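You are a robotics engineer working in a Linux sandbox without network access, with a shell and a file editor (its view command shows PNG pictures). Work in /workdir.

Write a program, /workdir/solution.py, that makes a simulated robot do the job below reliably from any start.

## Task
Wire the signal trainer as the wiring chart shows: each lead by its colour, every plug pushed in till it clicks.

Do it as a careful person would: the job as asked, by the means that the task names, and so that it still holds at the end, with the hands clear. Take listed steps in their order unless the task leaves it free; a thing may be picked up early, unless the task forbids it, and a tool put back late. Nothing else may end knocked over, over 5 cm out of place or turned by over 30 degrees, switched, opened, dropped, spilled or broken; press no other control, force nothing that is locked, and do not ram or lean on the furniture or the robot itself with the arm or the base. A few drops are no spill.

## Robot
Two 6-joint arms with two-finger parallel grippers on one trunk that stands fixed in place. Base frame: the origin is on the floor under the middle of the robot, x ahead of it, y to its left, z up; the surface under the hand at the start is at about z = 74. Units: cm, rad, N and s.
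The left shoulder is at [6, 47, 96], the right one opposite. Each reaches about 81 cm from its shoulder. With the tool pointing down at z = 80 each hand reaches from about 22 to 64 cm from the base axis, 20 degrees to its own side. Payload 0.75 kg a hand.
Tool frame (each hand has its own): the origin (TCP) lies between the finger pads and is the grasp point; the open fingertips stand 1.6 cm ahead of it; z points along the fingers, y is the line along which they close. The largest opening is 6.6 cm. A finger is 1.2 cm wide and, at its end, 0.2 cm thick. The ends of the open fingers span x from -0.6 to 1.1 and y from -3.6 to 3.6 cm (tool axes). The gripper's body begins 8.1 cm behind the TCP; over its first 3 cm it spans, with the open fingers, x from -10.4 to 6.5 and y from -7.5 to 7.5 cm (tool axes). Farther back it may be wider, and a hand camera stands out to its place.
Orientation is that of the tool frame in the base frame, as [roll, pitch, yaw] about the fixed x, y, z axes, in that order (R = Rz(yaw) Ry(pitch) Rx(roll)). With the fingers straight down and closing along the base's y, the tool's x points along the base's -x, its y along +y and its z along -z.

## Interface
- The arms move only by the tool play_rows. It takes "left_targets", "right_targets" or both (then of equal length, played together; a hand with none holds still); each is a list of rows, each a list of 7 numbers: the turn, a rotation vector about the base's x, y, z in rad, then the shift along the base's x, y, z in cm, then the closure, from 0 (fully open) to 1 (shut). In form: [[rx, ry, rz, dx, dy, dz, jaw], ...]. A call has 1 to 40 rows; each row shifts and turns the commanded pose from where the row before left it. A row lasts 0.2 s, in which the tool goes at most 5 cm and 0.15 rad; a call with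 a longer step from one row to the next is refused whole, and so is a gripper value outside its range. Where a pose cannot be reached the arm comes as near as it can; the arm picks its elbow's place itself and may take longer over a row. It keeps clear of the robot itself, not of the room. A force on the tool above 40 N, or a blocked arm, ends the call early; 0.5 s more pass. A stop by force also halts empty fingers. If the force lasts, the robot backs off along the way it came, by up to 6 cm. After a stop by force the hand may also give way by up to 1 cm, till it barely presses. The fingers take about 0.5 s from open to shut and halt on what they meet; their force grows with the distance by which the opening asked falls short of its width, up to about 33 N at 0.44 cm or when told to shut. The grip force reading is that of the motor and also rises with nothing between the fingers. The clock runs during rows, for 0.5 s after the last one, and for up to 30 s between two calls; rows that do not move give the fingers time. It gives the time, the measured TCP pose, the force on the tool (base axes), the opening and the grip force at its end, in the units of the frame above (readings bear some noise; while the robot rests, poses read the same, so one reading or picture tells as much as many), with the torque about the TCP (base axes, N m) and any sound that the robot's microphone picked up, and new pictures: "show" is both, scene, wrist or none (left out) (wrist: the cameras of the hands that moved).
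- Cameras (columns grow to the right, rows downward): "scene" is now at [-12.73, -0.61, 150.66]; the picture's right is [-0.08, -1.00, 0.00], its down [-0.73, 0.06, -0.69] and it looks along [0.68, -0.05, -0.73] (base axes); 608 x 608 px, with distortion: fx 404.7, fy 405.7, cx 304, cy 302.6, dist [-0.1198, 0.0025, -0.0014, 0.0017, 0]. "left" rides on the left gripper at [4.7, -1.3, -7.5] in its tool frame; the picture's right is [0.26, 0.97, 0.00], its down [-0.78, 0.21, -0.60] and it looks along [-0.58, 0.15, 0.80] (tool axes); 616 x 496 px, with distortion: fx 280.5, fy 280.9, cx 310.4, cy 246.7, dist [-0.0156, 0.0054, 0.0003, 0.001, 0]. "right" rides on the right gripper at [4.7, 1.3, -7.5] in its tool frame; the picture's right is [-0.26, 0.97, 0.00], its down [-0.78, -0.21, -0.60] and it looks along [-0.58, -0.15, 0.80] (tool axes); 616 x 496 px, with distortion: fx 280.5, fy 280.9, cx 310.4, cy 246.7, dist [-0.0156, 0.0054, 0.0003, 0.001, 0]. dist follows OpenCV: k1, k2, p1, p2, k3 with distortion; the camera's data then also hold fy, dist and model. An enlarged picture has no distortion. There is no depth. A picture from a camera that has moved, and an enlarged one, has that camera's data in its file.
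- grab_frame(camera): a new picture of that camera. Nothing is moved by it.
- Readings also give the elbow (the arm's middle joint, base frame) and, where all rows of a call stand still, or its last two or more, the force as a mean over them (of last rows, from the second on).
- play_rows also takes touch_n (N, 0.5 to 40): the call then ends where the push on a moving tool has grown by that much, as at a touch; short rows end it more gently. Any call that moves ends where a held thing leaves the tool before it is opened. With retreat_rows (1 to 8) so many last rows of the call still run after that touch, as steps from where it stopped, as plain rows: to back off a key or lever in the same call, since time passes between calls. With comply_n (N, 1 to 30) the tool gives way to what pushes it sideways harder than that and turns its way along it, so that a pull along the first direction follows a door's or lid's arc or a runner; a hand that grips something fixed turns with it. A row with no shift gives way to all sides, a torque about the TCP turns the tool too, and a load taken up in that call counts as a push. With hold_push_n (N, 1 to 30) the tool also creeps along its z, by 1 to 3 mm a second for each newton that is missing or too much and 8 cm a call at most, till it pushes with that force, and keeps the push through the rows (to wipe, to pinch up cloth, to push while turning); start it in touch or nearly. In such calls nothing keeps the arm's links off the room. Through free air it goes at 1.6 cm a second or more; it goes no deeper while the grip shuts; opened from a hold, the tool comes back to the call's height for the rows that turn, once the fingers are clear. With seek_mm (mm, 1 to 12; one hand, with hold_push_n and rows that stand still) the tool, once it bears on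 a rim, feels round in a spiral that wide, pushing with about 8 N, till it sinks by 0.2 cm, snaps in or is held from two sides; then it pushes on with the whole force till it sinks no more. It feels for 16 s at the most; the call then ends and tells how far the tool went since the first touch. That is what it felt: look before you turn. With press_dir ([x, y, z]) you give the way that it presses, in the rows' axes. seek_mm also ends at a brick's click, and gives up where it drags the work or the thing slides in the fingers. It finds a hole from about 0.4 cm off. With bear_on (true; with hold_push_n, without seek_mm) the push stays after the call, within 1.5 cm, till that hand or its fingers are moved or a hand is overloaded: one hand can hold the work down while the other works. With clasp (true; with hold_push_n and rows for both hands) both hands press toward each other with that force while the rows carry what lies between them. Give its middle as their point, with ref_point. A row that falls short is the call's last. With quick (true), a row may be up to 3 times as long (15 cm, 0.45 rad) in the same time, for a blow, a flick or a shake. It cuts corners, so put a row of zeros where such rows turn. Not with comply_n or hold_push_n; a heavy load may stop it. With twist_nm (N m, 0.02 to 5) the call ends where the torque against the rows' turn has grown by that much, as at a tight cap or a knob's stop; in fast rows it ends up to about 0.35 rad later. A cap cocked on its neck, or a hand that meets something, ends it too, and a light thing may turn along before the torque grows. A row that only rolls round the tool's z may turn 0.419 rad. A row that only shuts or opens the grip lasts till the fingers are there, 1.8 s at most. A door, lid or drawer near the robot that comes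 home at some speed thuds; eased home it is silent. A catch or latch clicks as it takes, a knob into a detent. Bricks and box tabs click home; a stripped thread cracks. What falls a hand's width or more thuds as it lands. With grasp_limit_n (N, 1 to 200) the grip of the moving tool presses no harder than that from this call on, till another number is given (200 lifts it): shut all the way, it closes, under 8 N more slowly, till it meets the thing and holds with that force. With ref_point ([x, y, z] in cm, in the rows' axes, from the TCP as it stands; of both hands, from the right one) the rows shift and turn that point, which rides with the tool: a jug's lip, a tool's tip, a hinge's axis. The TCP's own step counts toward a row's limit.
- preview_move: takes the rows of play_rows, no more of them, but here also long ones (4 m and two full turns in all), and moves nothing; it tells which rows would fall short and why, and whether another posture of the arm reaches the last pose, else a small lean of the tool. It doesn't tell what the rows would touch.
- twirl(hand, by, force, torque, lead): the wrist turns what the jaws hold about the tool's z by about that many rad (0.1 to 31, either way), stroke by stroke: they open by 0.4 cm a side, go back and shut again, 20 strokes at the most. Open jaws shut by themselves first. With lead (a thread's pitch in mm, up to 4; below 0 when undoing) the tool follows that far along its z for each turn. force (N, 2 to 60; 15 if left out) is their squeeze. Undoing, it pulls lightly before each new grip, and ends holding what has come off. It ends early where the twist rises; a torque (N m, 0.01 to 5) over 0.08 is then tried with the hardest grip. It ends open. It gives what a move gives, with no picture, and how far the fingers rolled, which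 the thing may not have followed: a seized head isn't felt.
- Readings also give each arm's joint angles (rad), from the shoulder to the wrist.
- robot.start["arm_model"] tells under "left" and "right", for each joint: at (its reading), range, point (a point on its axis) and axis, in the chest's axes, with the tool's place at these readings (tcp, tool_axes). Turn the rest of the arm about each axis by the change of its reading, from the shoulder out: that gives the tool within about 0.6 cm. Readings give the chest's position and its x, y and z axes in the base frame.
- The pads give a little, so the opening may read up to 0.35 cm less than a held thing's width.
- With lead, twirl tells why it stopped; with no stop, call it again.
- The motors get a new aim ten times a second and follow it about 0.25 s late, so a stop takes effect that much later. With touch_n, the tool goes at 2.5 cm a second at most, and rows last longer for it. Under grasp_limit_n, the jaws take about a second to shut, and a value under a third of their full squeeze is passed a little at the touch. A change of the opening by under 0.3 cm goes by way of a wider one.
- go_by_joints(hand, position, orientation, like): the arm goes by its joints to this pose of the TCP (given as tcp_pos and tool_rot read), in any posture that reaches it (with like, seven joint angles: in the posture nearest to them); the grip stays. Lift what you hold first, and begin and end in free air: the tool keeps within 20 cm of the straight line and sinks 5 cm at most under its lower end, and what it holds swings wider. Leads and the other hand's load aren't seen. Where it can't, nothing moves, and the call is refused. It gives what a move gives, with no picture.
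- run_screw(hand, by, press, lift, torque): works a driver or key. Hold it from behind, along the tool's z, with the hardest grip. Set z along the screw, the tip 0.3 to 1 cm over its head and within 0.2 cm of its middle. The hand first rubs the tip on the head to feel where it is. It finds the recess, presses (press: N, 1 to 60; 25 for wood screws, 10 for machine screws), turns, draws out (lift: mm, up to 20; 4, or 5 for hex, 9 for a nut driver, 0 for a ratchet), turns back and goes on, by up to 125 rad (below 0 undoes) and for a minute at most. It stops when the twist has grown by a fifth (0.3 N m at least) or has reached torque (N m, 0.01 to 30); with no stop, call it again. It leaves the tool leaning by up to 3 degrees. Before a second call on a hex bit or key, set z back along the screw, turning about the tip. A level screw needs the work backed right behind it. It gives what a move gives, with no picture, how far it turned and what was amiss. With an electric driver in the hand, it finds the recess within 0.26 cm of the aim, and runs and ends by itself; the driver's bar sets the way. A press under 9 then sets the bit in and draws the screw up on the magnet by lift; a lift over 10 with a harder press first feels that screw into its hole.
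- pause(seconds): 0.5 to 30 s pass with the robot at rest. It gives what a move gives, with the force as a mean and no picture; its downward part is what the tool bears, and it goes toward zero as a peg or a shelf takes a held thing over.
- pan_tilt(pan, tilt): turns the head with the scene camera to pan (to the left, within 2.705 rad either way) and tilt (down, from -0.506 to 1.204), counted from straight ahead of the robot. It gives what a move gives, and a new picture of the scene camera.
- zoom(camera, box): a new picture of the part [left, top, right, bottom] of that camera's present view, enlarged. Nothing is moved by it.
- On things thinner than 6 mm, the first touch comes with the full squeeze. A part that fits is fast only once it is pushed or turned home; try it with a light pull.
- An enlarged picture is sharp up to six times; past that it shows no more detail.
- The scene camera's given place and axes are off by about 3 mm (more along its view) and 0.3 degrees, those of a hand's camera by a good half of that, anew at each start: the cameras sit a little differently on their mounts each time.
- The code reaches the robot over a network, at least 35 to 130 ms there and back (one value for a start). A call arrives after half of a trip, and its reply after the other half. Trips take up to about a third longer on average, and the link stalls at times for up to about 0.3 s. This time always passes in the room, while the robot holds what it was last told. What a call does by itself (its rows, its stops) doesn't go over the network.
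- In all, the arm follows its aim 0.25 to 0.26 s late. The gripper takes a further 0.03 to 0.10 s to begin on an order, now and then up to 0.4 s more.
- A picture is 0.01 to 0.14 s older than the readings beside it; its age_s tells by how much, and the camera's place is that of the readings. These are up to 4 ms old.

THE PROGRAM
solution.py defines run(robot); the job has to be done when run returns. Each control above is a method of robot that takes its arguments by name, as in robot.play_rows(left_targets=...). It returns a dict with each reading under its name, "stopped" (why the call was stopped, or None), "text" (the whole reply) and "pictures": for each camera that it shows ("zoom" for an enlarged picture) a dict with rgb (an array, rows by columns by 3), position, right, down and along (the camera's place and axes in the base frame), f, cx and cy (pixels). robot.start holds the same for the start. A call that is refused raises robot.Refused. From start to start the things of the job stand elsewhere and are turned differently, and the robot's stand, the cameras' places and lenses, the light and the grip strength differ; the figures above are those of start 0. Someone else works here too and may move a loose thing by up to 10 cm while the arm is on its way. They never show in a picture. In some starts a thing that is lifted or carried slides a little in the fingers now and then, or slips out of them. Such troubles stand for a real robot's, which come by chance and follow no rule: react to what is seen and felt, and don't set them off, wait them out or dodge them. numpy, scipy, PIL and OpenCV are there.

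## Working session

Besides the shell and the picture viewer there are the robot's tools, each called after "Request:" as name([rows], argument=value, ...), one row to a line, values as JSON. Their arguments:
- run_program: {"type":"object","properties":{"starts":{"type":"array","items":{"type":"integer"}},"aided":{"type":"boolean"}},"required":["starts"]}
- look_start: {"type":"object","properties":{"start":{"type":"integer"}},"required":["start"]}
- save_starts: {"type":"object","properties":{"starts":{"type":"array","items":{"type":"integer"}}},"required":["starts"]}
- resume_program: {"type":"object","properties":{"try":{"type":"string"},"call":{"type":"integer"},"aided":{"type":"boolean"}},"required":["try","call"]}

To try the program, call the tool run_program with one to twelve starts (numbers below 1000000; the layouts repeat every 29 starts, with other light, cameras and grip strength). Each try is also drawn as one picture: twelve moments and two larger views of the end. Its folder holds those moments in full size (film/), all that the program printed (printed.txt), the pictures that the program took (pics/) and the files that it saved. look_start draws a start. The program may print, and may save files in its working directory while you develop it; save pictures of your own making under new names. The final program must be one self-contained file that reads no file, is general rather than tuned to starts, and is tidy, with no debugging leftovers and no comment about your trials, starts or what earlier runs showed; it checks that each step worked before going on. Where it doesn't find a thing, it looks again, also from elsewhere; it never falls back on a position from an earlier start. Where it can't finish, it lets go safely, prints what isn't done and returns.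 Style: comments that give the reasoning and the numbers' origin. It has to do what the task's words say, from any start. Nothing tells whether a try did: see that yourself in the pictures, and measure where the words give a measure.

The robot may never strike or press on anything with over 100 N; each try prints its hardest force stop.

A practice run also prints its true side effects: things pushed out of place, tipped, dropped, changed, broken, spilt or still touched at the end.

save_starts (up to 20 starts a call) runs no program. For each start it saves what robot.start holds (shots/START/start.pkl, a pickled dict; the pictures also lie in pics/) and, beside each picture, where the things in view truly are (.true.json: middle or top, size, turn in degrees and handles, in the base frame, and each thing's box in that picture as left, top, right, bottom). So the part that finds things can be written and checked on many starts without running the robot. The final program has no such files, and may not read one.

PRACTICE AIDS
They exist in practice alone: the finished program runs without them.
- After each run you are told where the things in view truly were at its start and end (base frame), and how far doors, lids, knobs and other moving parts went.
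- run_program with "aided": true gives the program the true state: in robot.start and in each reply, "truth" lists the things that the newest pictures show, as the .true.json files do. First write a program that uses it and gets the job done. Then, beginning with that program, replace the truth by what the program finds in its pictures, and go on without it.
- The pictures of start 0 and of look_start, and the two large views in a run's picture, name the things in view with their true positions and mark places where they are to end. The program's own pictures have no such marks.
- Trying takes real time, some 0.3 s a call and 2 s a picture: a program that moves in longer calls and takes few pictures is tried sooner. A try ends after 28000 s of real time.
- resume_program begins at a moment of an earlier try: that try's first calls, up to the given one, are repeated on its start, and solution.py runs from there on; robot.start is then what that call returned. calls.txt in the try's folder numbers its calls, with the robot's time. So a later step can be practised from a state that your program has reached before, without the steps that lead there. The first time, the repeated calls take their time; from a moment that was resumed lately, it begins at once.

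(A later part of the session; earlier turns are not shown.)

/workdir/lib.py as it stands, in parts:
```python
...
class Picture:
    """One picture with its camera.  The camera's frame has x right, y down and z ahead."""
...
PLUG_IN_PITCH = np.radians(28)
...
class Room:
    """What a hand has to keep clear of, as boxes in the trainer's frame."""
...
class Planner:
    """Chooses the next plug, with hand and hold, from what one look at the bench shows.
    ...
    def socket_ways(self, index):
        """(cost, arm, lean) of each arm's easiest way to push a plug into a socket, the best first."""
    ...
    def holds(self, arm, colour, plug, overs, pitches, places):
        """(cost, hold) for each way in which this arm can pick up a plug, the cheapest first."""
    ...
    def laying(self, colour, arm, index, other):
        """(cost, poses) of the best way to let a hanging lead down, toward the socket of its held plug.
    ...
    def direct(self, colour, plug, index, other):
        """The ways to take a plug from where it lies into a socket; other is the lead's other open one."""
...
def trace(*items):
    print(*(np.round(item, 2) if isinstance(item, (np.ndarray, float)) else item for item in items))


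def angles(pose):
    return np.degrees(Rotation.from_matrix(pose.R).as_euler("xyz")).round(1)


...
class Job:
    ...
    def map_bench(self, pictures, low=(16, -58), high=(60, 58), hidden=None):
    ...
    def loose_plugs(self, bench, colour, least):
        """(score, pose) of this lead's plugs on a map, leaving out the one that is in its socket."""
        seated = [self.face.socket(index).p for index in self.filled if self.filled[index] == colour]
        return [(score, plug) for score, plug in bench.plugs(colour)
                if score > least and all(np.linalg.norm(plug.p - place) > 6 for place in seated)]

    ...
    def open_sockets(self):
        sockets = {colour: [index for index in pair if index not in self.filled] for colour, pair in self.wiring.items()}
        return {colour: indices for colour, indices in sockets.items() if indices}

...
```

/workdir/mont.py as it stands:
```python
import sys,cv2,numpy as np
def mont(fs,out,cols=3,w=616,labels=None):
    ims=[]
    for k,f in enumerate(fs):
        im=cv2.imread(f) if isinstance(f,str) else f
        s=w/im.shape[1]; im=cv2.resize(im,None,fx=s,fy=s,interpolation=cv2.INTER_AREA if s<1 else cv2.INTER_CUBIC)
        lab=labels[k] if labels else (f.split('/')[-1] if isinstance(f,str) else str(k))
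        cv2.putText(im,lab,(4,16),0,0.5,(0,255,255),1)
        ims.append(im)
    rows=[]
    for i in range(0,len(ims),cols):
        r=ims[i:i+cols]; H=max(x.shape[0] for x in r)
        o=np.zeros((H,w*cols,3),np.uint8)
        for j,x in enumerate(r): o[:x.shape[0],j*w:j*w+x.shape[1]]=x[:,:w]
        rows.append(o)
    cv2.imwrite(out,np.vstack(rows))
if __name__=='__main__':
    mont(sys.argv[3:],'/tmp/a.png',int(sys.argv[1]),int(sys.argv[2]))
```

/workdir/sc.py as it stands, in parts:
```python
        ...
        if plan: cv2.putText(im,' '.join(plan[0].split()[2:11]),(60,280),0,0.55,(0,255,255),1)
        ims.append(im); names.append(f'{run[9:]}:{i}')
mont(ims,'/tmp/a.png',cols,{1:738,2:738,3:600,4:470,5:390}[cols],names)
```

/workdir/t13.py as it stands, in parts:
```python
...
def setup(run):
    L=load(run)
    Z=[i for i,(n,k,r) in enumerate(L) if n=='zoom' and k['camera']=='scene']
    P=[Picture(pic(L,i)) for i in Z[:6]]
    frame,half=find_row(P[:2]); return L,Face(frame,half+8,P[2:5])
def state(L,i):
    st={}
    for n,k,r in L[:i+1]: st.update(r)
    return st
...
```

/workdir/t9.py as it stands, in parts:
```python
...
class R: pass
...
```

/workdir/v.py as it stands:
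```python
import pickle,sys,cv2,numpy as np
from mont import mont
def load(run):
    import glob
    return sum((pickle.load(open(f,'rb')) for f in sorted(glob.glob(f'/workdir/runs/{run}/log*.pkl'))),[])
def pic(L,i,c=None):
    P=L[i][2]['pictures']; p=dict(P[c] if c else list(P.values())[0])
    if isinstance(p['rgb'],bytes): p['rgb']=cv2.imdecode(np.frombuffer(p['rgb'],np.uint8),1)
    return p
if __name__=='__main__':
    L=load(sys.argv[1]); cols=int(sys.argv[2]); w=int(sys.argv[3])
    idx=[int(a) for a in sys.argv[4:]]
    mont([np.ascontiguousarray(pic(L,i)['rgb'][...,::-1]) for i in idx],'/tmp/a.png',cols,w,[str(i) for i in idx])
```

View /tmp/a.png

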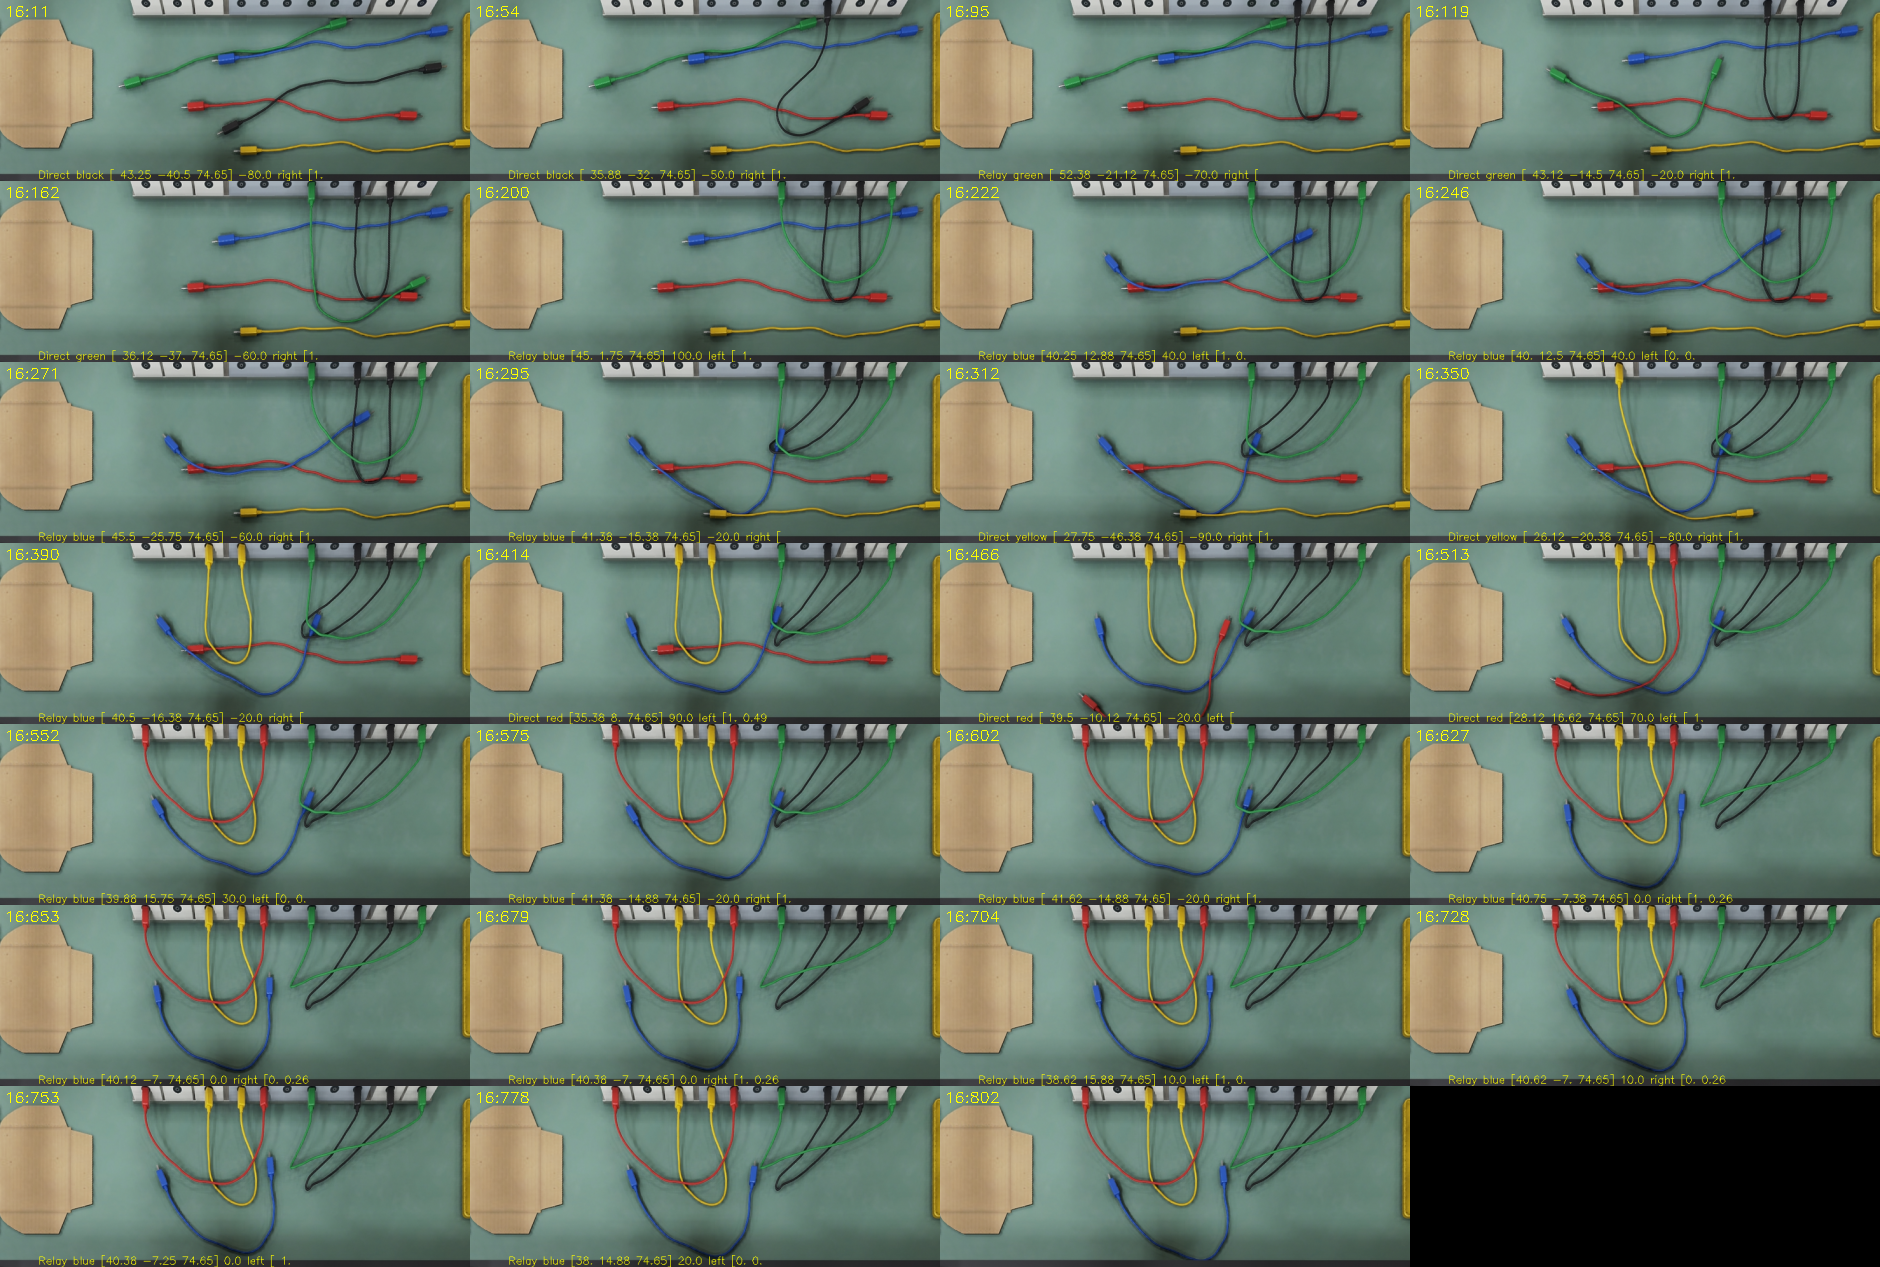

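```bash
cd /workdir; cat t32.py; cat t13.py; cat t27.py; cat t29.py
```

```text
# planner on first pictures of logged runs; marks leads done one by one (no loops simulated)
from t13 import *
import time,lib,glob
for d in sorted(glob.glob('runs/'+sys.argv[1])):
    run=d[5:]; L,face=setup(run); rb=R(); rb.start=L[0][2]; job=Job(rb); job.face=face; job.room=Room(face,{})
    job.wiring={'red':(0,4),'blue':(1,5),'yellow':(2,3),'green':(6,10),'black':(8,9)}
    bench=job.map_bench([Picture(pic(L,10)),Picture(pic(L,11))]); sockets=job.open_sockets()
    plugs={c:[p for s,p in bench.plugs(c)[:2] if s>0.5] for c in sockets}
    print(run,face.frame.p)
    for k in range(5):
        t=time.time(); pl=Planner(job.arms,face,job.room,bench); st=pl.next_step(plugs,sockets,{},[]); del plugs[st.colour]
        if isinstance(st,Direct):
            way=[raised(st.plug,st.hold,3),*st.track,plug_looking(face.socket(st.socket),st.lean,st.arm,LOOKOUTS[0])@tool_on_plug(PLUG_IN_HOLD)]
            print('     worst',[round(max(st.arm.strain(p) for p in st.arm.way(a,b,2)),2) for a,b in zip(way,way[1:])],'%.1fs'%(time.time()-t))
from t9 import *
import lib
def setup(run):
    L=load(run)
    Z=[i for i,(n,k,r) in enumerate(L) if n=='zoom' and k['camera']=='scene']
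    P=[Picture(pic(L,i)) for i in Z[:6]]
    frame,half=find_row(P[:2]); return L,Face(frame,half+8,P[2:5])
def state(L,i):
    st={}
    for n,k,r in L[:i+1]: st.update(r)
    return st
if __name__=='__main__':
    L,face=setup('011_start4'); st=state(L,20); P=Picture(pic(L,20))
    ims=[]
    cw=lib.cut_word
    def spy(d,l):
        w=cw(d,l); ims.append(cv2.cvtColor(np.uint8(255-255*d),cv2.COLOR_GRAY2BGR))
        if w is not None: ims.append(cv2.cvtColor(np.uint8(255-255*w),cv2.COLOR_GRAY2BGR)); print(np.round([word_match(w,x) for x in face.words],2))
        return w
    lib.cut_word=spy
    print(lib.find_socket(P,face,1,finger_mask(P,toolpose(st,'left'),1.2)))
    ims.append(cv2.cvtColor(np.uint8(255-255*face.words[1]),cv2.COLOR_GRAY2BGR))
    mont(ims,'/tmp/a.png',4,350)
from t9 import *
import sys,glob
for d in sorted(glob.glob(f'runs/{sys.argv[1]}_start*')):
    L=load(d[5:]); T=[l.rstrip() for l in open(d+'/trace.txt') if l.startswith('[')]
    n=0
    for i,(name,k,r) in enumerate(L):
        if r.get('stopped') and name=='play_rows':
            n+=1
            if n>3: break
            side='left' if 'left_targets' in k else 'right'
            prev=[l for l in T if int(l[1:l.index(']')])<i]
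            plan=[l for l in prev if 'PLAN' in l][-1]
            j=max(j for j in range(i) if f'{side}_tcp_pos' in L[j][2])
            print(d[9:],i,r['stopped'][11:70],'rows',len(k[side+'_targets']),'from',np.round(L[j][2][side+'_tcp_pos'],1),'at',np.round(r[side+'_tcp_pos'],1),'F',r[side+'_ft_force'],'open',r[side+'_opening'])
            print('     ',plan[:110]); print('     ',prev[-2][:90],'|',prev[-1][:90])
from v import *
import sys
L=load(sys.argv[1]); a,b=int(sys.argv[2]),int(sys.argv[3])
for i in range(a,b+1):
    n,k,r=L[i]
    if n!='play_rows': print(i,n); continue
    s='left' if 'left_targets' in k else 'right'; R=np.array(k[s+'_targets'])
    print(i,s,len(R),'sum',R[:,:6].sum(0).round(2),'ask',round(6.6*(1-R[-1,6]),2),'at',r[s+'_tcp_pos'],'open',r[s+'_opening'],r[s+'_gripper_force'],'F',r[s+'_ft_force'],(r['stopped'] or '')[:40])
```

```bash
cd /workdir; cat > t33.py <<'EOF'
# planner at a logged moment: all steps with costs.  usage: t33.py RUN idx...
from t13 import *
import lib,time,re
WIR={'red':(0,4),'blue':(1,5),'yellow':(2,3),'green':(6,10),'black':(8,9)}
def filled_at(run,i):
    f={}
    for l in open(f'runs/{run}/trace.txt'):
        m=re.match(r'\[(\d+)\]\s+seated (\d+) (\w+)',l)
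        if m and int(m[1])==i: f[int(m[2])]=m[3]
    return f
def planner_at(run,L,face,i):
    rb=R(); rb.start=L[0][2]; job=Job(rb); job.face=face; job.filled=filled_at(run,i); job.room=Room(face,job.filled); job.wiring=WIR
    job.link.state.update(state(L,i))
    bench=job.map_bench([Picture(pic(L,i-1)),Picture(pic(L,i))]); sockets=job.open_sockets()
    plugs={c:[p for s,p in job.loose_plugs(bench,c,0.5)[:len(sockets[c])]] for c in sockets}
    return job,Planner(job.arms,face,job.room,bench),plugs,sockets
if __name__=='__main__':
    run=sys.argv[1]; L,face=setup(run)
    for i in map(int,sys.argv[2:]):
        job,pl,plugs,sockets=planner_at(run,L,face,i)
        print('==',i,job.filled)
        for c in plugs:
            pair=sockets[c]
            for k in pair: print(' ',c,k,'ways',[(round(w[0],2),w[1].side,round(w[2],2)) for w in pl.socket_ways(k)],'laying',[round(pl.laying(c,w[1],k,[o for o in pair if o!=k][0])[0],2) for w in pl.socket_ways(k)] if len(pair)>1 else '')
            for p in plugs[c]:
                print('   plug',p.p,angles(p)[2],'holds',[[round(h[0],2) for h in pl.holds(a,c,p,[True],[PLUG_IN_PITCH],(0,-0.6))[:2]] for a in job.arms])
                for k in pair:
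                    ds=sorted(pl.direct(c,p,k,next((o for o in pair if o!=k),None)),key=first)
                    if ds: print('      direct',k,ds[0].arm.side,round(ds[0].cost,2))
EOF
python3 t33.py 017_start16 11 222 627
```

```text
== 11 {}
  red 0 ways [(np.float64(0.06), 'left', np.float64(-0.09))] laying [np.float64(167.86)]
  red 4 ways [(np.float64(0.32), 'right', np.float64(-0.17)), (np.float64(2.1), 'left', np.float64(0.52))] laying [np.float64(206.81), np.float64(0.17)]
   plug [ 33.5  -35.25  74.65] -90.0 holds [[], [np.float64(0.0), np.float64(0.18)]]
      direct 4 right 207.13
   plug [35.38  8.   74.65] 90.0 holds [[np.float64(1.04), np.float64(1.35)], [np.float64(0.41), np.float64(0.45)]]
      direct 0 left 168.96
      direct 4 left 3.31
  blue 1 ways [(np.float64(0.05), 'left', np.float64(0.0))] laying [np.float64(162.67)]
  blue 5 ways [(np.float64(0.06), 'right', np.float64(-0.09))] laying [np.float64(190.68)]
   plug [ 50.75 -41.62  74.65] -80.0 holds [[], [np.float64(1.32), np.float64(1.47)]]
      direct 5 right 192.06
   plug [45.    1.75 74.65] 100.0 holds [[], [np.float64(1.73), np.float64(2.28)]]
  yellow 2 ways [(np.float64(0.38), 'left', np.float64(0.17)), (np.float64(1.92), 'right', np.float64(-0.44))] laying [np.float64(137.29), np.float64(0.95)]
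  yellow 3 ways [(np.float64(0.81), 'right', np.float64(-0.26)), (np.float64(1.19), 'left', np.float64(0.35))] laying [np.float64(256.74), np.float64(0.39)]
   plug [26.25 -2.75 74.65] 90.0 holds [[], [np.float64(0.58), np.float64(0.78)]]
   plug [ 27.75 -46.5   74.65] -90.0 holds [[], [np.float64(0.36), np.float64(0.5)]]
      direct 2 right 3.23
      direct 3 right 257.9
  green 6 ways [(np.float64(0.03), 'right', np.float64(0.09))] laying [np.float64(1.28)]
  green 10 ways [(np.float64(1.1), 'right', np.float64(0.26))] laying [np.float64(1.31)]
   plug [ 52.38 -21.12  74.65] -70.0 holds [[], [np.float64(4.02), np.float64(4.39)]]
   plug [40.12 20.88 74.65] 110.0 holds [[np.float64(0.17), np.float64(0.28)], []]
  black 8 ways [(np.float64(0.25), 'right', np.float64(0.17))] laying [np.float64(1.04)]
  black 9 ways [(np.float64(0.61), 'right', np.float64(0.26))] laying [np.float64(0.99)]
   plug [30.88  1.12 74.65] 120.0 holds [[], [np.float64(0.02), np.float64(0.19)]]
   plug [ 43.25 -40.5   74.65] -80.0 holds [[], [np.float64(0.0), np.float64(0.18)]]
      direct 8 right 1.29
      direct 9 right 1.59
== 222 {8: 'black', 9: 'black', 6: 'green', 10: 'green'}
  red 0 ways [(np.float64(0.06), 'left', np.float64(-0.09))] laying [np.float64(98.21)]
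  red 4 ways [(np.float64(0.32), 'right', np.float64(-0.17)), (np.float64(2.1), 'left', np.float64(0.52))] laying [np.float64(120.22), np.float64(0.17)]
   plug [ 33.25 -35.25  74.65] -90.0 holds [[], [np.float64(0.0), np.float64(0.18)]]
      direct 4 right 120.54
   plug [35.38  8.   74.65] 90.0 holds [[np.float64(4.84), np.float64(5.25)], [np.float64(4.03), np.float64(4.03)]]
  blue 1 ways [(np.float64(0.05), 'left', np.float64(0.0))] laying [np.float64(77.61)]
  blue 5 ways [(np.float64(0.06), 'right', np.float64(-0.09))] laying [np.float64(190.68)]
   plug [40.25 12.88 74.65] 40.0 holds [[np.float64(0.0), np.float64(0.18)], []]
      direct 1 left 77.66
   plug [ 45.75 -26.25  74.65] -70.0 holds [[], [np.float64(0.29), np.float64(0.59)]]
      direct 5 right 191.03
  yellow 2 ways [(np.float64(0.38), 'left', np.float64(0.17)), (np.float64(1.92), 'right', np.float64(-0.44))] laying [np.float64(20.2), np.float64(0.94)]
  yellow 3 ways [(np.float64(0.81), 'right', np.float64(-0.26)), (np.float64(1.19), 'left', np.float64(0.35))] laying [np.float64(256.74), np.float64(0.39)]
   plug [26.25 -2.75 74.65] 90.0 holds [[], [np.float64(0.59), np.float64(0.78)]]
   plug [ 27.75 -46.5   74.65] -90.0 holds [[], [np.float64(0.36), np.float64(0.5)]]
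      direct 2 right 3.22
      direct 3 right 257.9
== 627 {8: 'black', 9: 'black', 6: 'green', 10: 'green', 2: 'yellow', 3: 'yellow', 4: 'red', 0: 'red'}
  blue 1 ways [(np.float64(0.05), 'left', np.float64(0.0))] laying [np.float64(161.26)]
  blue 5 ways [(np.float64(0.06), 'right', np.float64(-0.09))] laying [np.float64(190.68)]
   plug [38.62 15.75 74.65] 10.0 holds [[np.float64(0.15), np.float64(0.24)], []]
      direct 1 left 161.45
   plug [40.75 -7.38 74.65] 0.0 holds [[np.float64(1.42), np.float64(1.55)], [np.float64(0.01), np.float64(0.19)]]
      direct 1 left 162.72
      direct 5 right 190.75
```

```bash
cd /workdir; for s in 1 8 9 10; do echo "== $s"; grep -n -B14 -A3 "SETBACK" runs/017_start$s/trace.txt | cut -c1-170; done; echo; sed -n 358,405p runs/017_start16/trace.txt | cut -c1-170
```

```text
== 1
167-[215]   seated 5 blue 999999999999998000
168-[215]   seated 1 blue 999999999999996000
169-[215]   seated 6 green 999999999999990000
170-[215]   seated 10 green 999999999999990000
171-[215]   seated 8 black 999999999999999000
172-[215] PLUGS red:0.92(36 16 90),0.87(34 -27 -90) yellow:0.88(28 19 90),0.88(24 -24 -90) black:0.72(30 -28 -60)
173-[215] PLAN Direct black [ 29.75 -27.75  74.65] -60.0 right [1.   0.49 0.17 0.  ] cost 0.35 -19.65 9 0.09
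174-[215]   travel right [ 30.91 -26.26  84.57] [-4.57]
175-[217]   hover fit 0.72 [ 29.46 -27.32  73.77] [ -0.7   0.2 -61. ] 0.97
176-[219]   refit [ 0.04 -0.15  0.19  0.06 -1.4  -0.32] [ -0.6  -1.2 -61.3] 0.75
177-[221]   lower [-0.26 -0.2  -0.41] [ 1.2  2.7 12.9]
178-[223]   refit [ 0.04 -0.36  0.34  1.01 -1.12  0.  ] [  0.4  -2.4 -61.3] 0.42
179-[223]   grasp miss [ 0.03 -0.56 -1.14]
180-[224]   gripped 0.01
181:[224] SETBACK the fingers closed to 0.01 cm on the black plug
182-[226]   travel right [ 30. -42. 100.] [-1.75]
183-[229]   seated 5 blue 999999999999998000
184-[229]   seated 1 blue 999999999999996000
== 8
343-[394]   seated 2 yellow 999999999999994000
344-[394]   seated 8 black 999999999999999000
345-[394] PLUGS black:0.78(28 -19 -60)
346-[394] PLAN Direct black [ 27.62 -19.38  74.65] -60.0 right [1.   0.49 0.35 0.  ] cost 1.02 -18.98 9 0.09
347-[394]   travel right [ 30.32 -17.    84.33] [-4.41]
348-[396]   hover fit 0.69 [ 25.74 -19.14  73.86] [ -0.1   1.5 -68.3] 0.85
349-[398]   refit [  0.44  -0.05  -0.81  -3.23 -12.04   3.56] [ -3.7 -10.5 -64.4] 0.57
350-[400]   lower [-0.09 -0.27 -0.53] [ 4.9 10.5 10.8]
351-[402]   refit [ 0.12  0.01 -0.02 -1.66  1.31 -2.83] [ -4.8  -9.4 -67.3] 0.42
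352-[402]   grasp miss [ 0.32 -0.45 -1.61]
353-[403]   gripped 1.2
354-[404]   travel right [ 48.1  -16.17  86.67] [0.3  0.3  0.34 0.34 0.37 0.37]
355-[406]   travel right [ 49.6  -17.26  86.76] [-3.07]
356-[408]   travel right [ 46.6  -16.68  86.71] [-3.3]
357:[410] SETBACK the hand's camera does not find the socket
358-[410]   travel right [ 43.35 -15.08  78.49] [-2.65]
359-[412]   lower [0.13 0.06 0.12] [-6.6 -7.6  4.2]
360-[413]   lower [ 0.07 -0.17 -0.  ] [-5.9 -6.9  3.8]
== 9
360-[423]   travel right [ 30. -42. 100.] [-3.9]
361-[426]   seated 5 blue 999999999999998000
362-[426]   seated 1 blue 999999999999996000
363-[426]   seated 6 green 999999999999993000
364-[426]   seated 10 green 999999999999990000
365-[426]   seated 3 yellow 999999999999994000
366-[426]   seated 2 yellow 999999999999992000
367-[426]   seated 8 black 999999999999998000
368-[426]   seated 9 black 999999999999999000
369-[426] PLUGS red:0.86(36 -23 -90),0.61(39 20 90)
370-[426] PLAN Relay red [38.88 20.12 74.65] 90.0 left [ 0.   0.   0.  -3.5] cost 5.29 19.37 [43.   17.39 74.65] 34.3 0.0
371-[426]   travel left [38.88 16.9  84.55] [-6.25]
372-[428]   hover fit 0.7 [39.71 20.51 74.32] [-0.7  0.3 80.8] 0.66
373-[430]   refit [-0.46  0.23  0.05 -0.63  7.1  -0.23] [-1.4  7.4 80.4] 0.25
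374:[430] SETBACK the red plug does not show where it should
375-[432]   travel left [ 30.  42. 100.] [-6.25]
376-[435]   seated 5 blue 999999999999998000
377-[435]   seated 1 blue 999999999999996000
== 10
126-[165]   travel right [ 30. -42. 100.] [-4.16]
127-[168]   seated 5 blue 999999999999997000
128-[168]   seated 1 blue 999999999999996000
129-[168]   seated 6 green 999999999999990000
130-[168]   seated 10 green 999999999999994000
131-[168] PLUGS red:0.90(38 -29 -60),0.89(44 12 70) yellow:0.90(25 -16 -90),0.88(27 27 90) black:0.64(34 -10 -90),0.63(36 34 80)
132-[168] PLAN Direct red [43.75 11.5  74.65] 70.0 left [1.   0.49 0.17 0.  ] cost 1.77 8.62 4 0.17
133-[168]   track [43. 17. 88.] [ 43.  15. 128.] [ 34.  36. 123.] [34. 11. 99.] [0.09 0.56 0.06 0.  ]
134-[168]   travel left [41.86 11.43 84.57] [-3.64]
135-[170]   hover fit 0.88 [43.61 12.13 73.88] [-0.3  0.6 77.5] 0.94
136-[172]   refit [-0.16 -0.04  0.26  0.38 -1.09  0.17] [ 0.1 -0.5 77.6] 0.83
137-[174]   lower [-0.11 -0.04 -0.1 ] [-6.9 10.3  3.8]
138-[175]   lower [0.06 0.   0.07] [ 0.  -0.7  3.6]
139-[176]   lower [ 0.1   0.04 -0.29] [ 2.2 -3.2  7.5]
140:[177] SETBACK the left hand was stopped: stopped in row 3 (left hand): the force on the tool passed its limit at 40 N (the readings are from after the stop); the comm
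141-[179]   travel left [ 30.  42. 100.] [-1.47]
142-[182]   seated 5 blue 999999999999998000
143-[182]   seated 1 blue 999999999999996000

[414] PLAN Direct red [35.38  8.   74.65] 90.0 left [1.   0.49 0.17 0.  ] cost 3.31 13.03 4 0.52
[414]   track [33. 13. 88.] [ 34.  12. 128.] [ 32.  24. 123.] [ 32.   0. 100.] [0.15 0.54 0.   0.13]
[414]   travel left [33.63  7.29 84.57] [-2.11]
[416]   hover fit 0.84 [36.07 10.29 74.07] [-0.   0.1 96.6] 0.97
[418]   refit [-0.3  -0.08  0.29  0.96 -0.93  0.25] [ 0.9 -0.8 96.8] 0.82
[420]   lower [ 0.02 -0.07 -0.16] [-5.5  8.6  4.3]
[421]   lower [ 0.09 -0.1   0.11] [-7.7 13.1  4.4]
[422]   lower [ 0.1   0.01 -0.21] [-7.4  8.6  9.8]
[424]   refit [-0.09 -0.03  0.05 -0.81 -0.12 -0.41] [ 0.1 -0.9 96.4] 0.59
[424]   grasp miss [-0.08 -0.17 -0.44]
[425]   gripped 1.22
[428]   travel left [47.31 -0.72 83.38] [-3.48]
[430]   labels 0.98553836 0.749911
[430]   socket [ 1.54  2.16 -1.02  0.91  2.8   3.32]
[432]   refit [ 0.14 -0.24  0.03 -0.69 -4.6   0.2 ] [-30.1  -1.1   5.6] 0.63
[433]   found [ 0.12 -0.38 -0.21  0.    0.18 -0.42] tip [-2.63 -0.04  1.87]
[435]   disc [-0.23 -0.33  0.14] 0.97 tip [-0.84  0.47  0.55] [-30.7  -0.4   0.9]
[437]   disc [-0.02 -0.01  0.01] 0.99 tip [-0.71  0.06  0.45] [-30.6  -0.1   0.4]
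[439]   disc [-0.   -0.03  0.01] 0.98 tip [-0.42 -0.15  0.22] [-30.8   0.   -0.4]
[441]   ask [-0.05  0.    0.22  0.5 ] [0.05 0.14 0.24] [-14.9  14.8   3.4] 
[442]   ask [-0.05  0.    0.22  4.  ] [0.08 0.08 0.24] [-6.4  0.6  2.5] 
[443]   ask [-0.05  0.    0.14  4.  ] [0.09 0.06 0.25] [-10.9   5.4   4.1] 
[444]   ask [-0.05  0.    0.06  4.  ] [0.1  0.05 0.24] [-9.9  5.5  3.4] 
[445]   ask [-0.05  0.   -0.02  4.  ] [0.13 0.05 0.22] [-11.5   5.8   4.2] 
[446]   ask [-0.05  0.   -0.1   4.  ] [0.17 0.03 0.19] [-12.2   7.4   4.5] 
[447]   ask [-0.05  0.   -0.18  4.  ] [0.19 0.03 0.17] [-11.1   7.1   4.9] 
[448]   ask [0.6  0.03 0.17 3.  ] [ 0.36 -0.13  0.15] [-18.   13.3   2.1] 
[449]   ask [0.9  0.03 0.17 3.  ] [ 0.63 -0.12  0.16] [-17.8  14.5   2.4] 
[450]   ask [1.2  0.03 0.17 8.  ] [ 1.   -0.24  0.19] [-12.5   1.    1.4] 
[451]   ask [ 1.25  0.03  0.17 12.  ] [ 1.16 -0.28  0.2 ] [-24.9   9.6   1.3] 
[452] SETBACK the left hand was stopped: stopped in row 3 (left hand): the arm was blocked; the commanded pose is now the measured one
[453] HEARD pop
[453] SETBACK in recover the left hand was stopped: stopped in row 4 (left hand): the force on the tool passed its limit at 40 N (the readings are from after the stop); t
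[454]   travel left [40.16 -7.89 78.49] [-0.26]
[456]   lower [ 0.08 -0.16  0.24] [-7.5 13.1  4.3]
[457]   lower [-0.05 -0.03 -0.02] [-8.6 15.6  4.3]
[458]   lower [-0.01  0.04  0.03] [ 2.7 -4.2  2.7]
[459]   lower [ 0.02  0.08 -0.07] [-9.  17.4  2.9]
[460]   lower [-0.01  0.06 -0.12] [-3.3  7.3  2.5]
[461]   lower [-0.06  0.21 -0.54] [-2.1  4.6  6.7]
[463]   travel left [ 30.  42. 100.] [-2.46]
[466]   seated 8 black 999999999999999000
[466]   seated 9 black 999999999999999000
[466]   seated 6 green 999999999999990000
[466]   seated 10 green 999898888989981000
[466]   seated 2 yellow 999999999999984000
[466]   seated 3 yellow 999999999999994000
[466] PLUGS red:0.90(24 17 50),0.88(40 -10 -20) blue:0.89(40 15 10),0.87(41 -15 -30)
```

```bash
cd /workdir; for s in 1 6 8 9 10 11 12 14 18; do echo "== $s: $(grep PLAN runs/017_start$s/trace.txt | awk '{printf "%s-%s ", substr($3,1,1), $4}') missed $(grep -c missed runs/017_start$s/trace.txt) heard $(grep HEARD runs/017_start$s/trace.txt | tr '\n' ' ')"; done
```

```text
== 1: D-blue D-blue D-green D-green D-black D-black D-black D-red D-red D-yellow D-yellow  missed 0 heard 
== 6: D-red D-red R-blue D-green D-green D-blue D-blue D-yellow D-yellow D-black R-black D-black  missed 0 heard 
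== 8: D-blue D-blue D-green D-green D-red D-red D-yellow D-yellow R-black D-black D-black D-black  missed 0 heard 
== 9: D-blue D-blue D-green R-green D-green D-yellow R-yellow D-yellow D-black R-black D-black R-red R-red D-red D-red  missed 1 heard 
== 10: D-blue D-blue D-green D-green D-red D-red D-red D-black D-black D-yellow D-yellow  missed 0 heard 
== 11: D-blue D-blue R-green D-green D-green D-red D-red D-black D-black D-yellow D-yellow  missed 0 heard 
== 12: D-blue D-blue D-green D-green D-red D-red D-black R-black D-black D-yellow D-yellow  missed 0 heard 
== 14: D-blue D-blue D-green D-green D-black R-black D-black D-red D-red D-yellow D-yellow  missed 0 heard 
== 18: D-red D-red D-green D-green R-blue D-blue R-blue D-blue R-black D-black D-black R-yellow D-yellow R-yellow D-yellow  missed 0 heard 
```

```bash
cd /workdir; python3 t29.py 017_start10 173 179; echo; python3 t29.py 017_start16 448 454; python3 - <<'EOF'
from v import *
L=load('017_start16')
for i in (451,452,453): print(L[i][2]['text'][:600],'\n', np.round(L[i][1]['left_targets'],3))
L=load('017_start10')
for i in (176,177): print(L[i][2]['text'][:600],'\n', np.round(L[i][1]['left_targets'],3))
EOF
python3 - <<'EOF'
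import sys; sys.path.insert(0,'/workdir')
from v import *
from mont import mont
import cv2
ims=[]
for run,idx in (('017_start1',(217,219,223)),('017_start8',(396,398,402,406,408,410)),('017_start9',(428,430)),('017_start10',(170,172))):
    L=load(run)
    for i in idx:
        im=cv2.cvtColor(pic(L,i)['rgb'],cv2.COLOR_RGB2BGR).copy(); cv2.putText(im,f'{run[9:]}:{i}',(5,30),0,1,(0,255,255),2); ims.append(im)
mont(ims,'/tmp/a.png',4,460)
EOF
```

```text
173 left 3 sum [ 0.01  0.   -0.01 -0.12 -0.73 -1.39] ask 2.4 at [42.84, 11.3, 77.04] open 2.38 0.0 F [-8.6, 13.1, 3.2] 
174 left 3 sum [ 0.    0.    0.01  0.46  0.26 -0.76] ask 2.4 at [43.2, 11.37, 76.38] open 2.38 0.0 F [-6.9, 10.3, 3.8] 
175 left 1 sum [ 0.01  0.   -0.01 -0.48  0.04 -0.77] ask 2.4 at [43.1, 11.32, 75.81] open 2.38 0.1 F [0.0, -0.7, 3.6] 
176 left 1 sum [-0.   -0.01 -0.    0.12 -0.01 -0.32] ask 2.4 at [43.12, 11.27, 75.78] open 2.46 1.3 F [2.2, -3.2, 7.5] 
177 left 3 sum [ 0.01  0.01  0.01  0.27  0.42 -1.84] ask 2.4 at [43.24, 11.14, 75.85] open 2.59 0.1 F [0.9, -1.2, -0.8] stopped in row 3 (left hand): the force 
178 left 1 sum [0. 0. 0. 0. 0. 0.] ask 2.4 at [43.28, 11.12, 75.87] open 2.43 0.1 F [-0.8, 3.0, 0.4] 
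179 left 5 sum [-0.01 -0.01  0.   -1.01 -2.26  4.14] ask 2.4 at [42.08, 9.39, 78.72] open 2.43 0.1 F [-0.3, 1.9, -6.1] 

448 left 1 sum [-0.    0.   -0.01  0.13 -0.37  0.25] ask 0.0 at [51.85, -3.63, 78.08] open 1.21 32.6 F [-18.0, 13.3, 2.1] 
449 left 1 sum [ 0.   -0.    0.    0.3   0.02 -0.02] ask 0.0 at [52.12, -3.62, 78.08] open 1.21 33.0 F [-17.8, 14.5, 2.4] 
450 left 4 sum [ 0.01 -0.02  0.04  2.96  2.46  0.3 ] ask 0.0 at [52.49, -3.71, 78.06] open 1.21 33.2 F [-12.5, 1.0, 1.4] 
451 left 4 sum [ 0.01 -0.02  0.03  2.09  2.06  0.26] ask 0.0 at [52.65, -3.71, 78.02] open 1.21 32.7 F [-24.9, 9.6, 1.3] 
452 left 3 sum [ 0.01 -0.01  0.02  1.52  1.61  0.2 ] ask 0.0 at [52.76, -3.52, 78.02] open 1.21 32.9 F [-13.7, 14.2, 1.0] stopped in row 3 (left hand): the arm wa
453 left 4 sum [-0.02 -0.02 -0.01 -2.97 -0.65  1.87] ask 0.0 at [52.16, -3.42, 78.15] open 1.21 33.0 F [-17.9, 17.8, 2.8] stopped in row 4 (left hand): the force 
454 left 4 sum [-0.02 -0.02 -0.01 -2.98 -0.64  1.86] ask 0.0 at [49.56, -3.8, 78.6] open 1.21 33.4 F [13.4, -16.8, -8.0] 
time_s: 841.9
left_tcp_pos: [52.65, -3.71, 78.02]
left_tool_rot: [2.625, -0.333, 0.209]
left_ft_force: [-24.9, 9.6, 1.3]
left_wrist_torque: [-0.04, 0.3, -0.24]
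left_opening: 1.21
left_gripper_force: 32.7
left_joint angles: [0.824, 1.086, 0.0, 0.834, 0.014, 0.614, -2.206]
left_elbow: [25.92, 25.67, 104.66]
right_tcp_pos: [30.19, -41.62, 100.88]
right_tool_rot: [3.126, 0.009, 2.208]
right_ft_force: [0.1, 0.7, 0.1]
right_wrist_torque: [-0.01, 0.01, 0.03]
right_opening: 1.61
right_gripper_force: 0.1
right_joint angles: [0.22, -0.363, 0.0, 2.112, 0.0, 1.375, 1.152]
right_elbow: [1.14, -48.18, 126.5 
 [[ 0.002 -0.005  0.008  0.529  0.506  0.064  1.   ]
 [ 0.002 -0.005  0.008  0.524  0.512  0.065  1.   ]
 [ 0.002 -0.005  0.008  0.519  0.518  0.065  1.   ]
 [ 0.002 -0.005  0.008  0.514  0.523  0.065  1.   ]]
time_s: 843.7
left_tcp_pos: [52.76, -3.52, 78.02]
left_tool_rot: [2.623, -0.335, 0.209]
left_ft_force: [-13.7, 14.2, 1.0]
left_wrist_torque: [-0.09, -0.13, -0.01]
left_opening: 1.21
left_gripper_force: 32.9
left_joint angles: [0.822, 1.082, 0.0, 0.843, 0.016, 0.607, -2.21]
left_elbow: [26.06, 25.72, 104.91]
right_tcp_pos: [30.2, -41.61, 100.88]
right_tool_rot: [3.126, 0.009, 2.208]
right_ft_force: [0.2, 0.0, 0.0]
right_wrist_torque: [0.03, -0.03, 0.01]
right_opening: 1.61
right_gripper_force: 0.0
right_joint angles: [0.22, -0.363, 0.0, 2.112, 0.0, 1.375, 1.152]
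right_elbow: [1.14, -48.18, 126. 
 [[ 0.002 -0.005  0.008  0.513  0.53   0.066  1.   ]
 [ 0.002 -0.005  0.008  0.507  0.536  0.066  1.   ]
 [ 0.002 -0.005  0.008  0.502  0.542  0.066  1.   ]]
time_s: 845.6
left_tcp_pos: [52.16, -3.42, 78.15]
left_tool_rot: [2.621, -0.342, 0.21]
left_ft_force: [-17.9, 17.8, 2.8]
left_wrist_torque: [-0.13, -0.23, 0.08]
left_opening: 1.21
left_gripper_force: 33.0
left_joint angles: [0.829, 1.054, 0.0, 0.899, 0.002, 0.576, -2.196]
left_elbow: [25.43, 25.82, 106.26]
right_tcp_pos: [30.19, -41.62, 100.88]
right_tool_rot: [3.126, 0.009, 2.208]
right_ft_force: [-0.6, -0.3, 0.1]
right_wrist_torque: [0.01, 0.03, 0.02]
right_opening: 1.61
right_gripper_force: 0.0
right_joint angles: [0.22, -0.363, 0.0, 2.112, 0.0, 1.375, 1.152]
right_elbow: [1.14, -48.18, 126 
 [[-0.005 -0.005 -0.002 -0.494 -0.162  0.468  1.   ]
 [-0.005 -0.005 -0.002 -0.994 -0.162  0.468  1.   ]
 [-0.005 -0.005 -0.002 -0.994 -0.162  0.468  1.   ]
 [-0.005 -0.005 -0.002 -0.494 -0.162  0.468  1.   ]]
time_s: 280.8
left_tcp_pos: [43.12, 11.27, 75.78]
left_tool_rot: [2.941, -0.492, 1.44]
left_ft_force: [2.2, -3.2, 7.5]
left_wrist_torque: [0.29, 0.3, 0.18]
left_opening: 2.46
left_gripper_force: 1.3
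left_joint angles: [0.948, 0.993, 0.0, 1.077, -0.496, 1.333, -0.621]
left_elbow: [22.47, 23.89, 107.44]
right_tcp_pos: [30.17, -41.72, 101.1]
right_tool_rot: [3.136, -0.019, -0.866]
right_ft_force: [2.6, 0.6, -0.1]
right_wrist_torque: [-0.04, -0.09, 0.02]
right_opening: 2.27
right_gripper_force: 0.1
right_joint angles: [0.23, -0.358, 0.0, 2.1, -0.021, 1.395, -2.044]
right_elbow: [1.58, -47.9, 126.2 
 [[-0.    -0.006 -0.003  0.124 -0.008 -0.322  0.636]]
time_s: 282.4
left_tcp_pos: [43.24, 11.14, 75.85]
left_tool_rot: [2.941, -0.504, 1.43]
left_ft_force: [0.9, -1.2, -0.8]
left_wrist_torque: [-0.07, -0.08, -0.07]
left_opening: 2.59
left_gripper_force: 0.1
left_joint angles: [0.949, 1.002, 0.0, 1.063, -0.506, 1.344, -0.632]
left_elbow: [22.6, 24.29, 107.08]
right_tcp_pos: [30.2, -41.72, 101.1]
right_tool_rot: [3.136, -0.019, -0.866]
right_ft_force: [1.1, 0.4, 1.4]
right_wrist_torque: [-0.12, 0.25, 0.0]
right_opening: 2.27
right_gripper_force: 0.0
right_joint angles: [0.23, -0.358, 0.0, 2.1, -0.021, 1.393, -2.042]
right_elbow: [1.58, -47.9, 126.2 
 [[ 0.004  0.004  0.004  0.075  0.137 -0.557  0.636]
 [ 0.003  0.004  0.006  0.118  0.145 -0.728  0.636]
 [ 0.004  0.004  0.004  0.075  0.137 -0.557  0.636]]
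```

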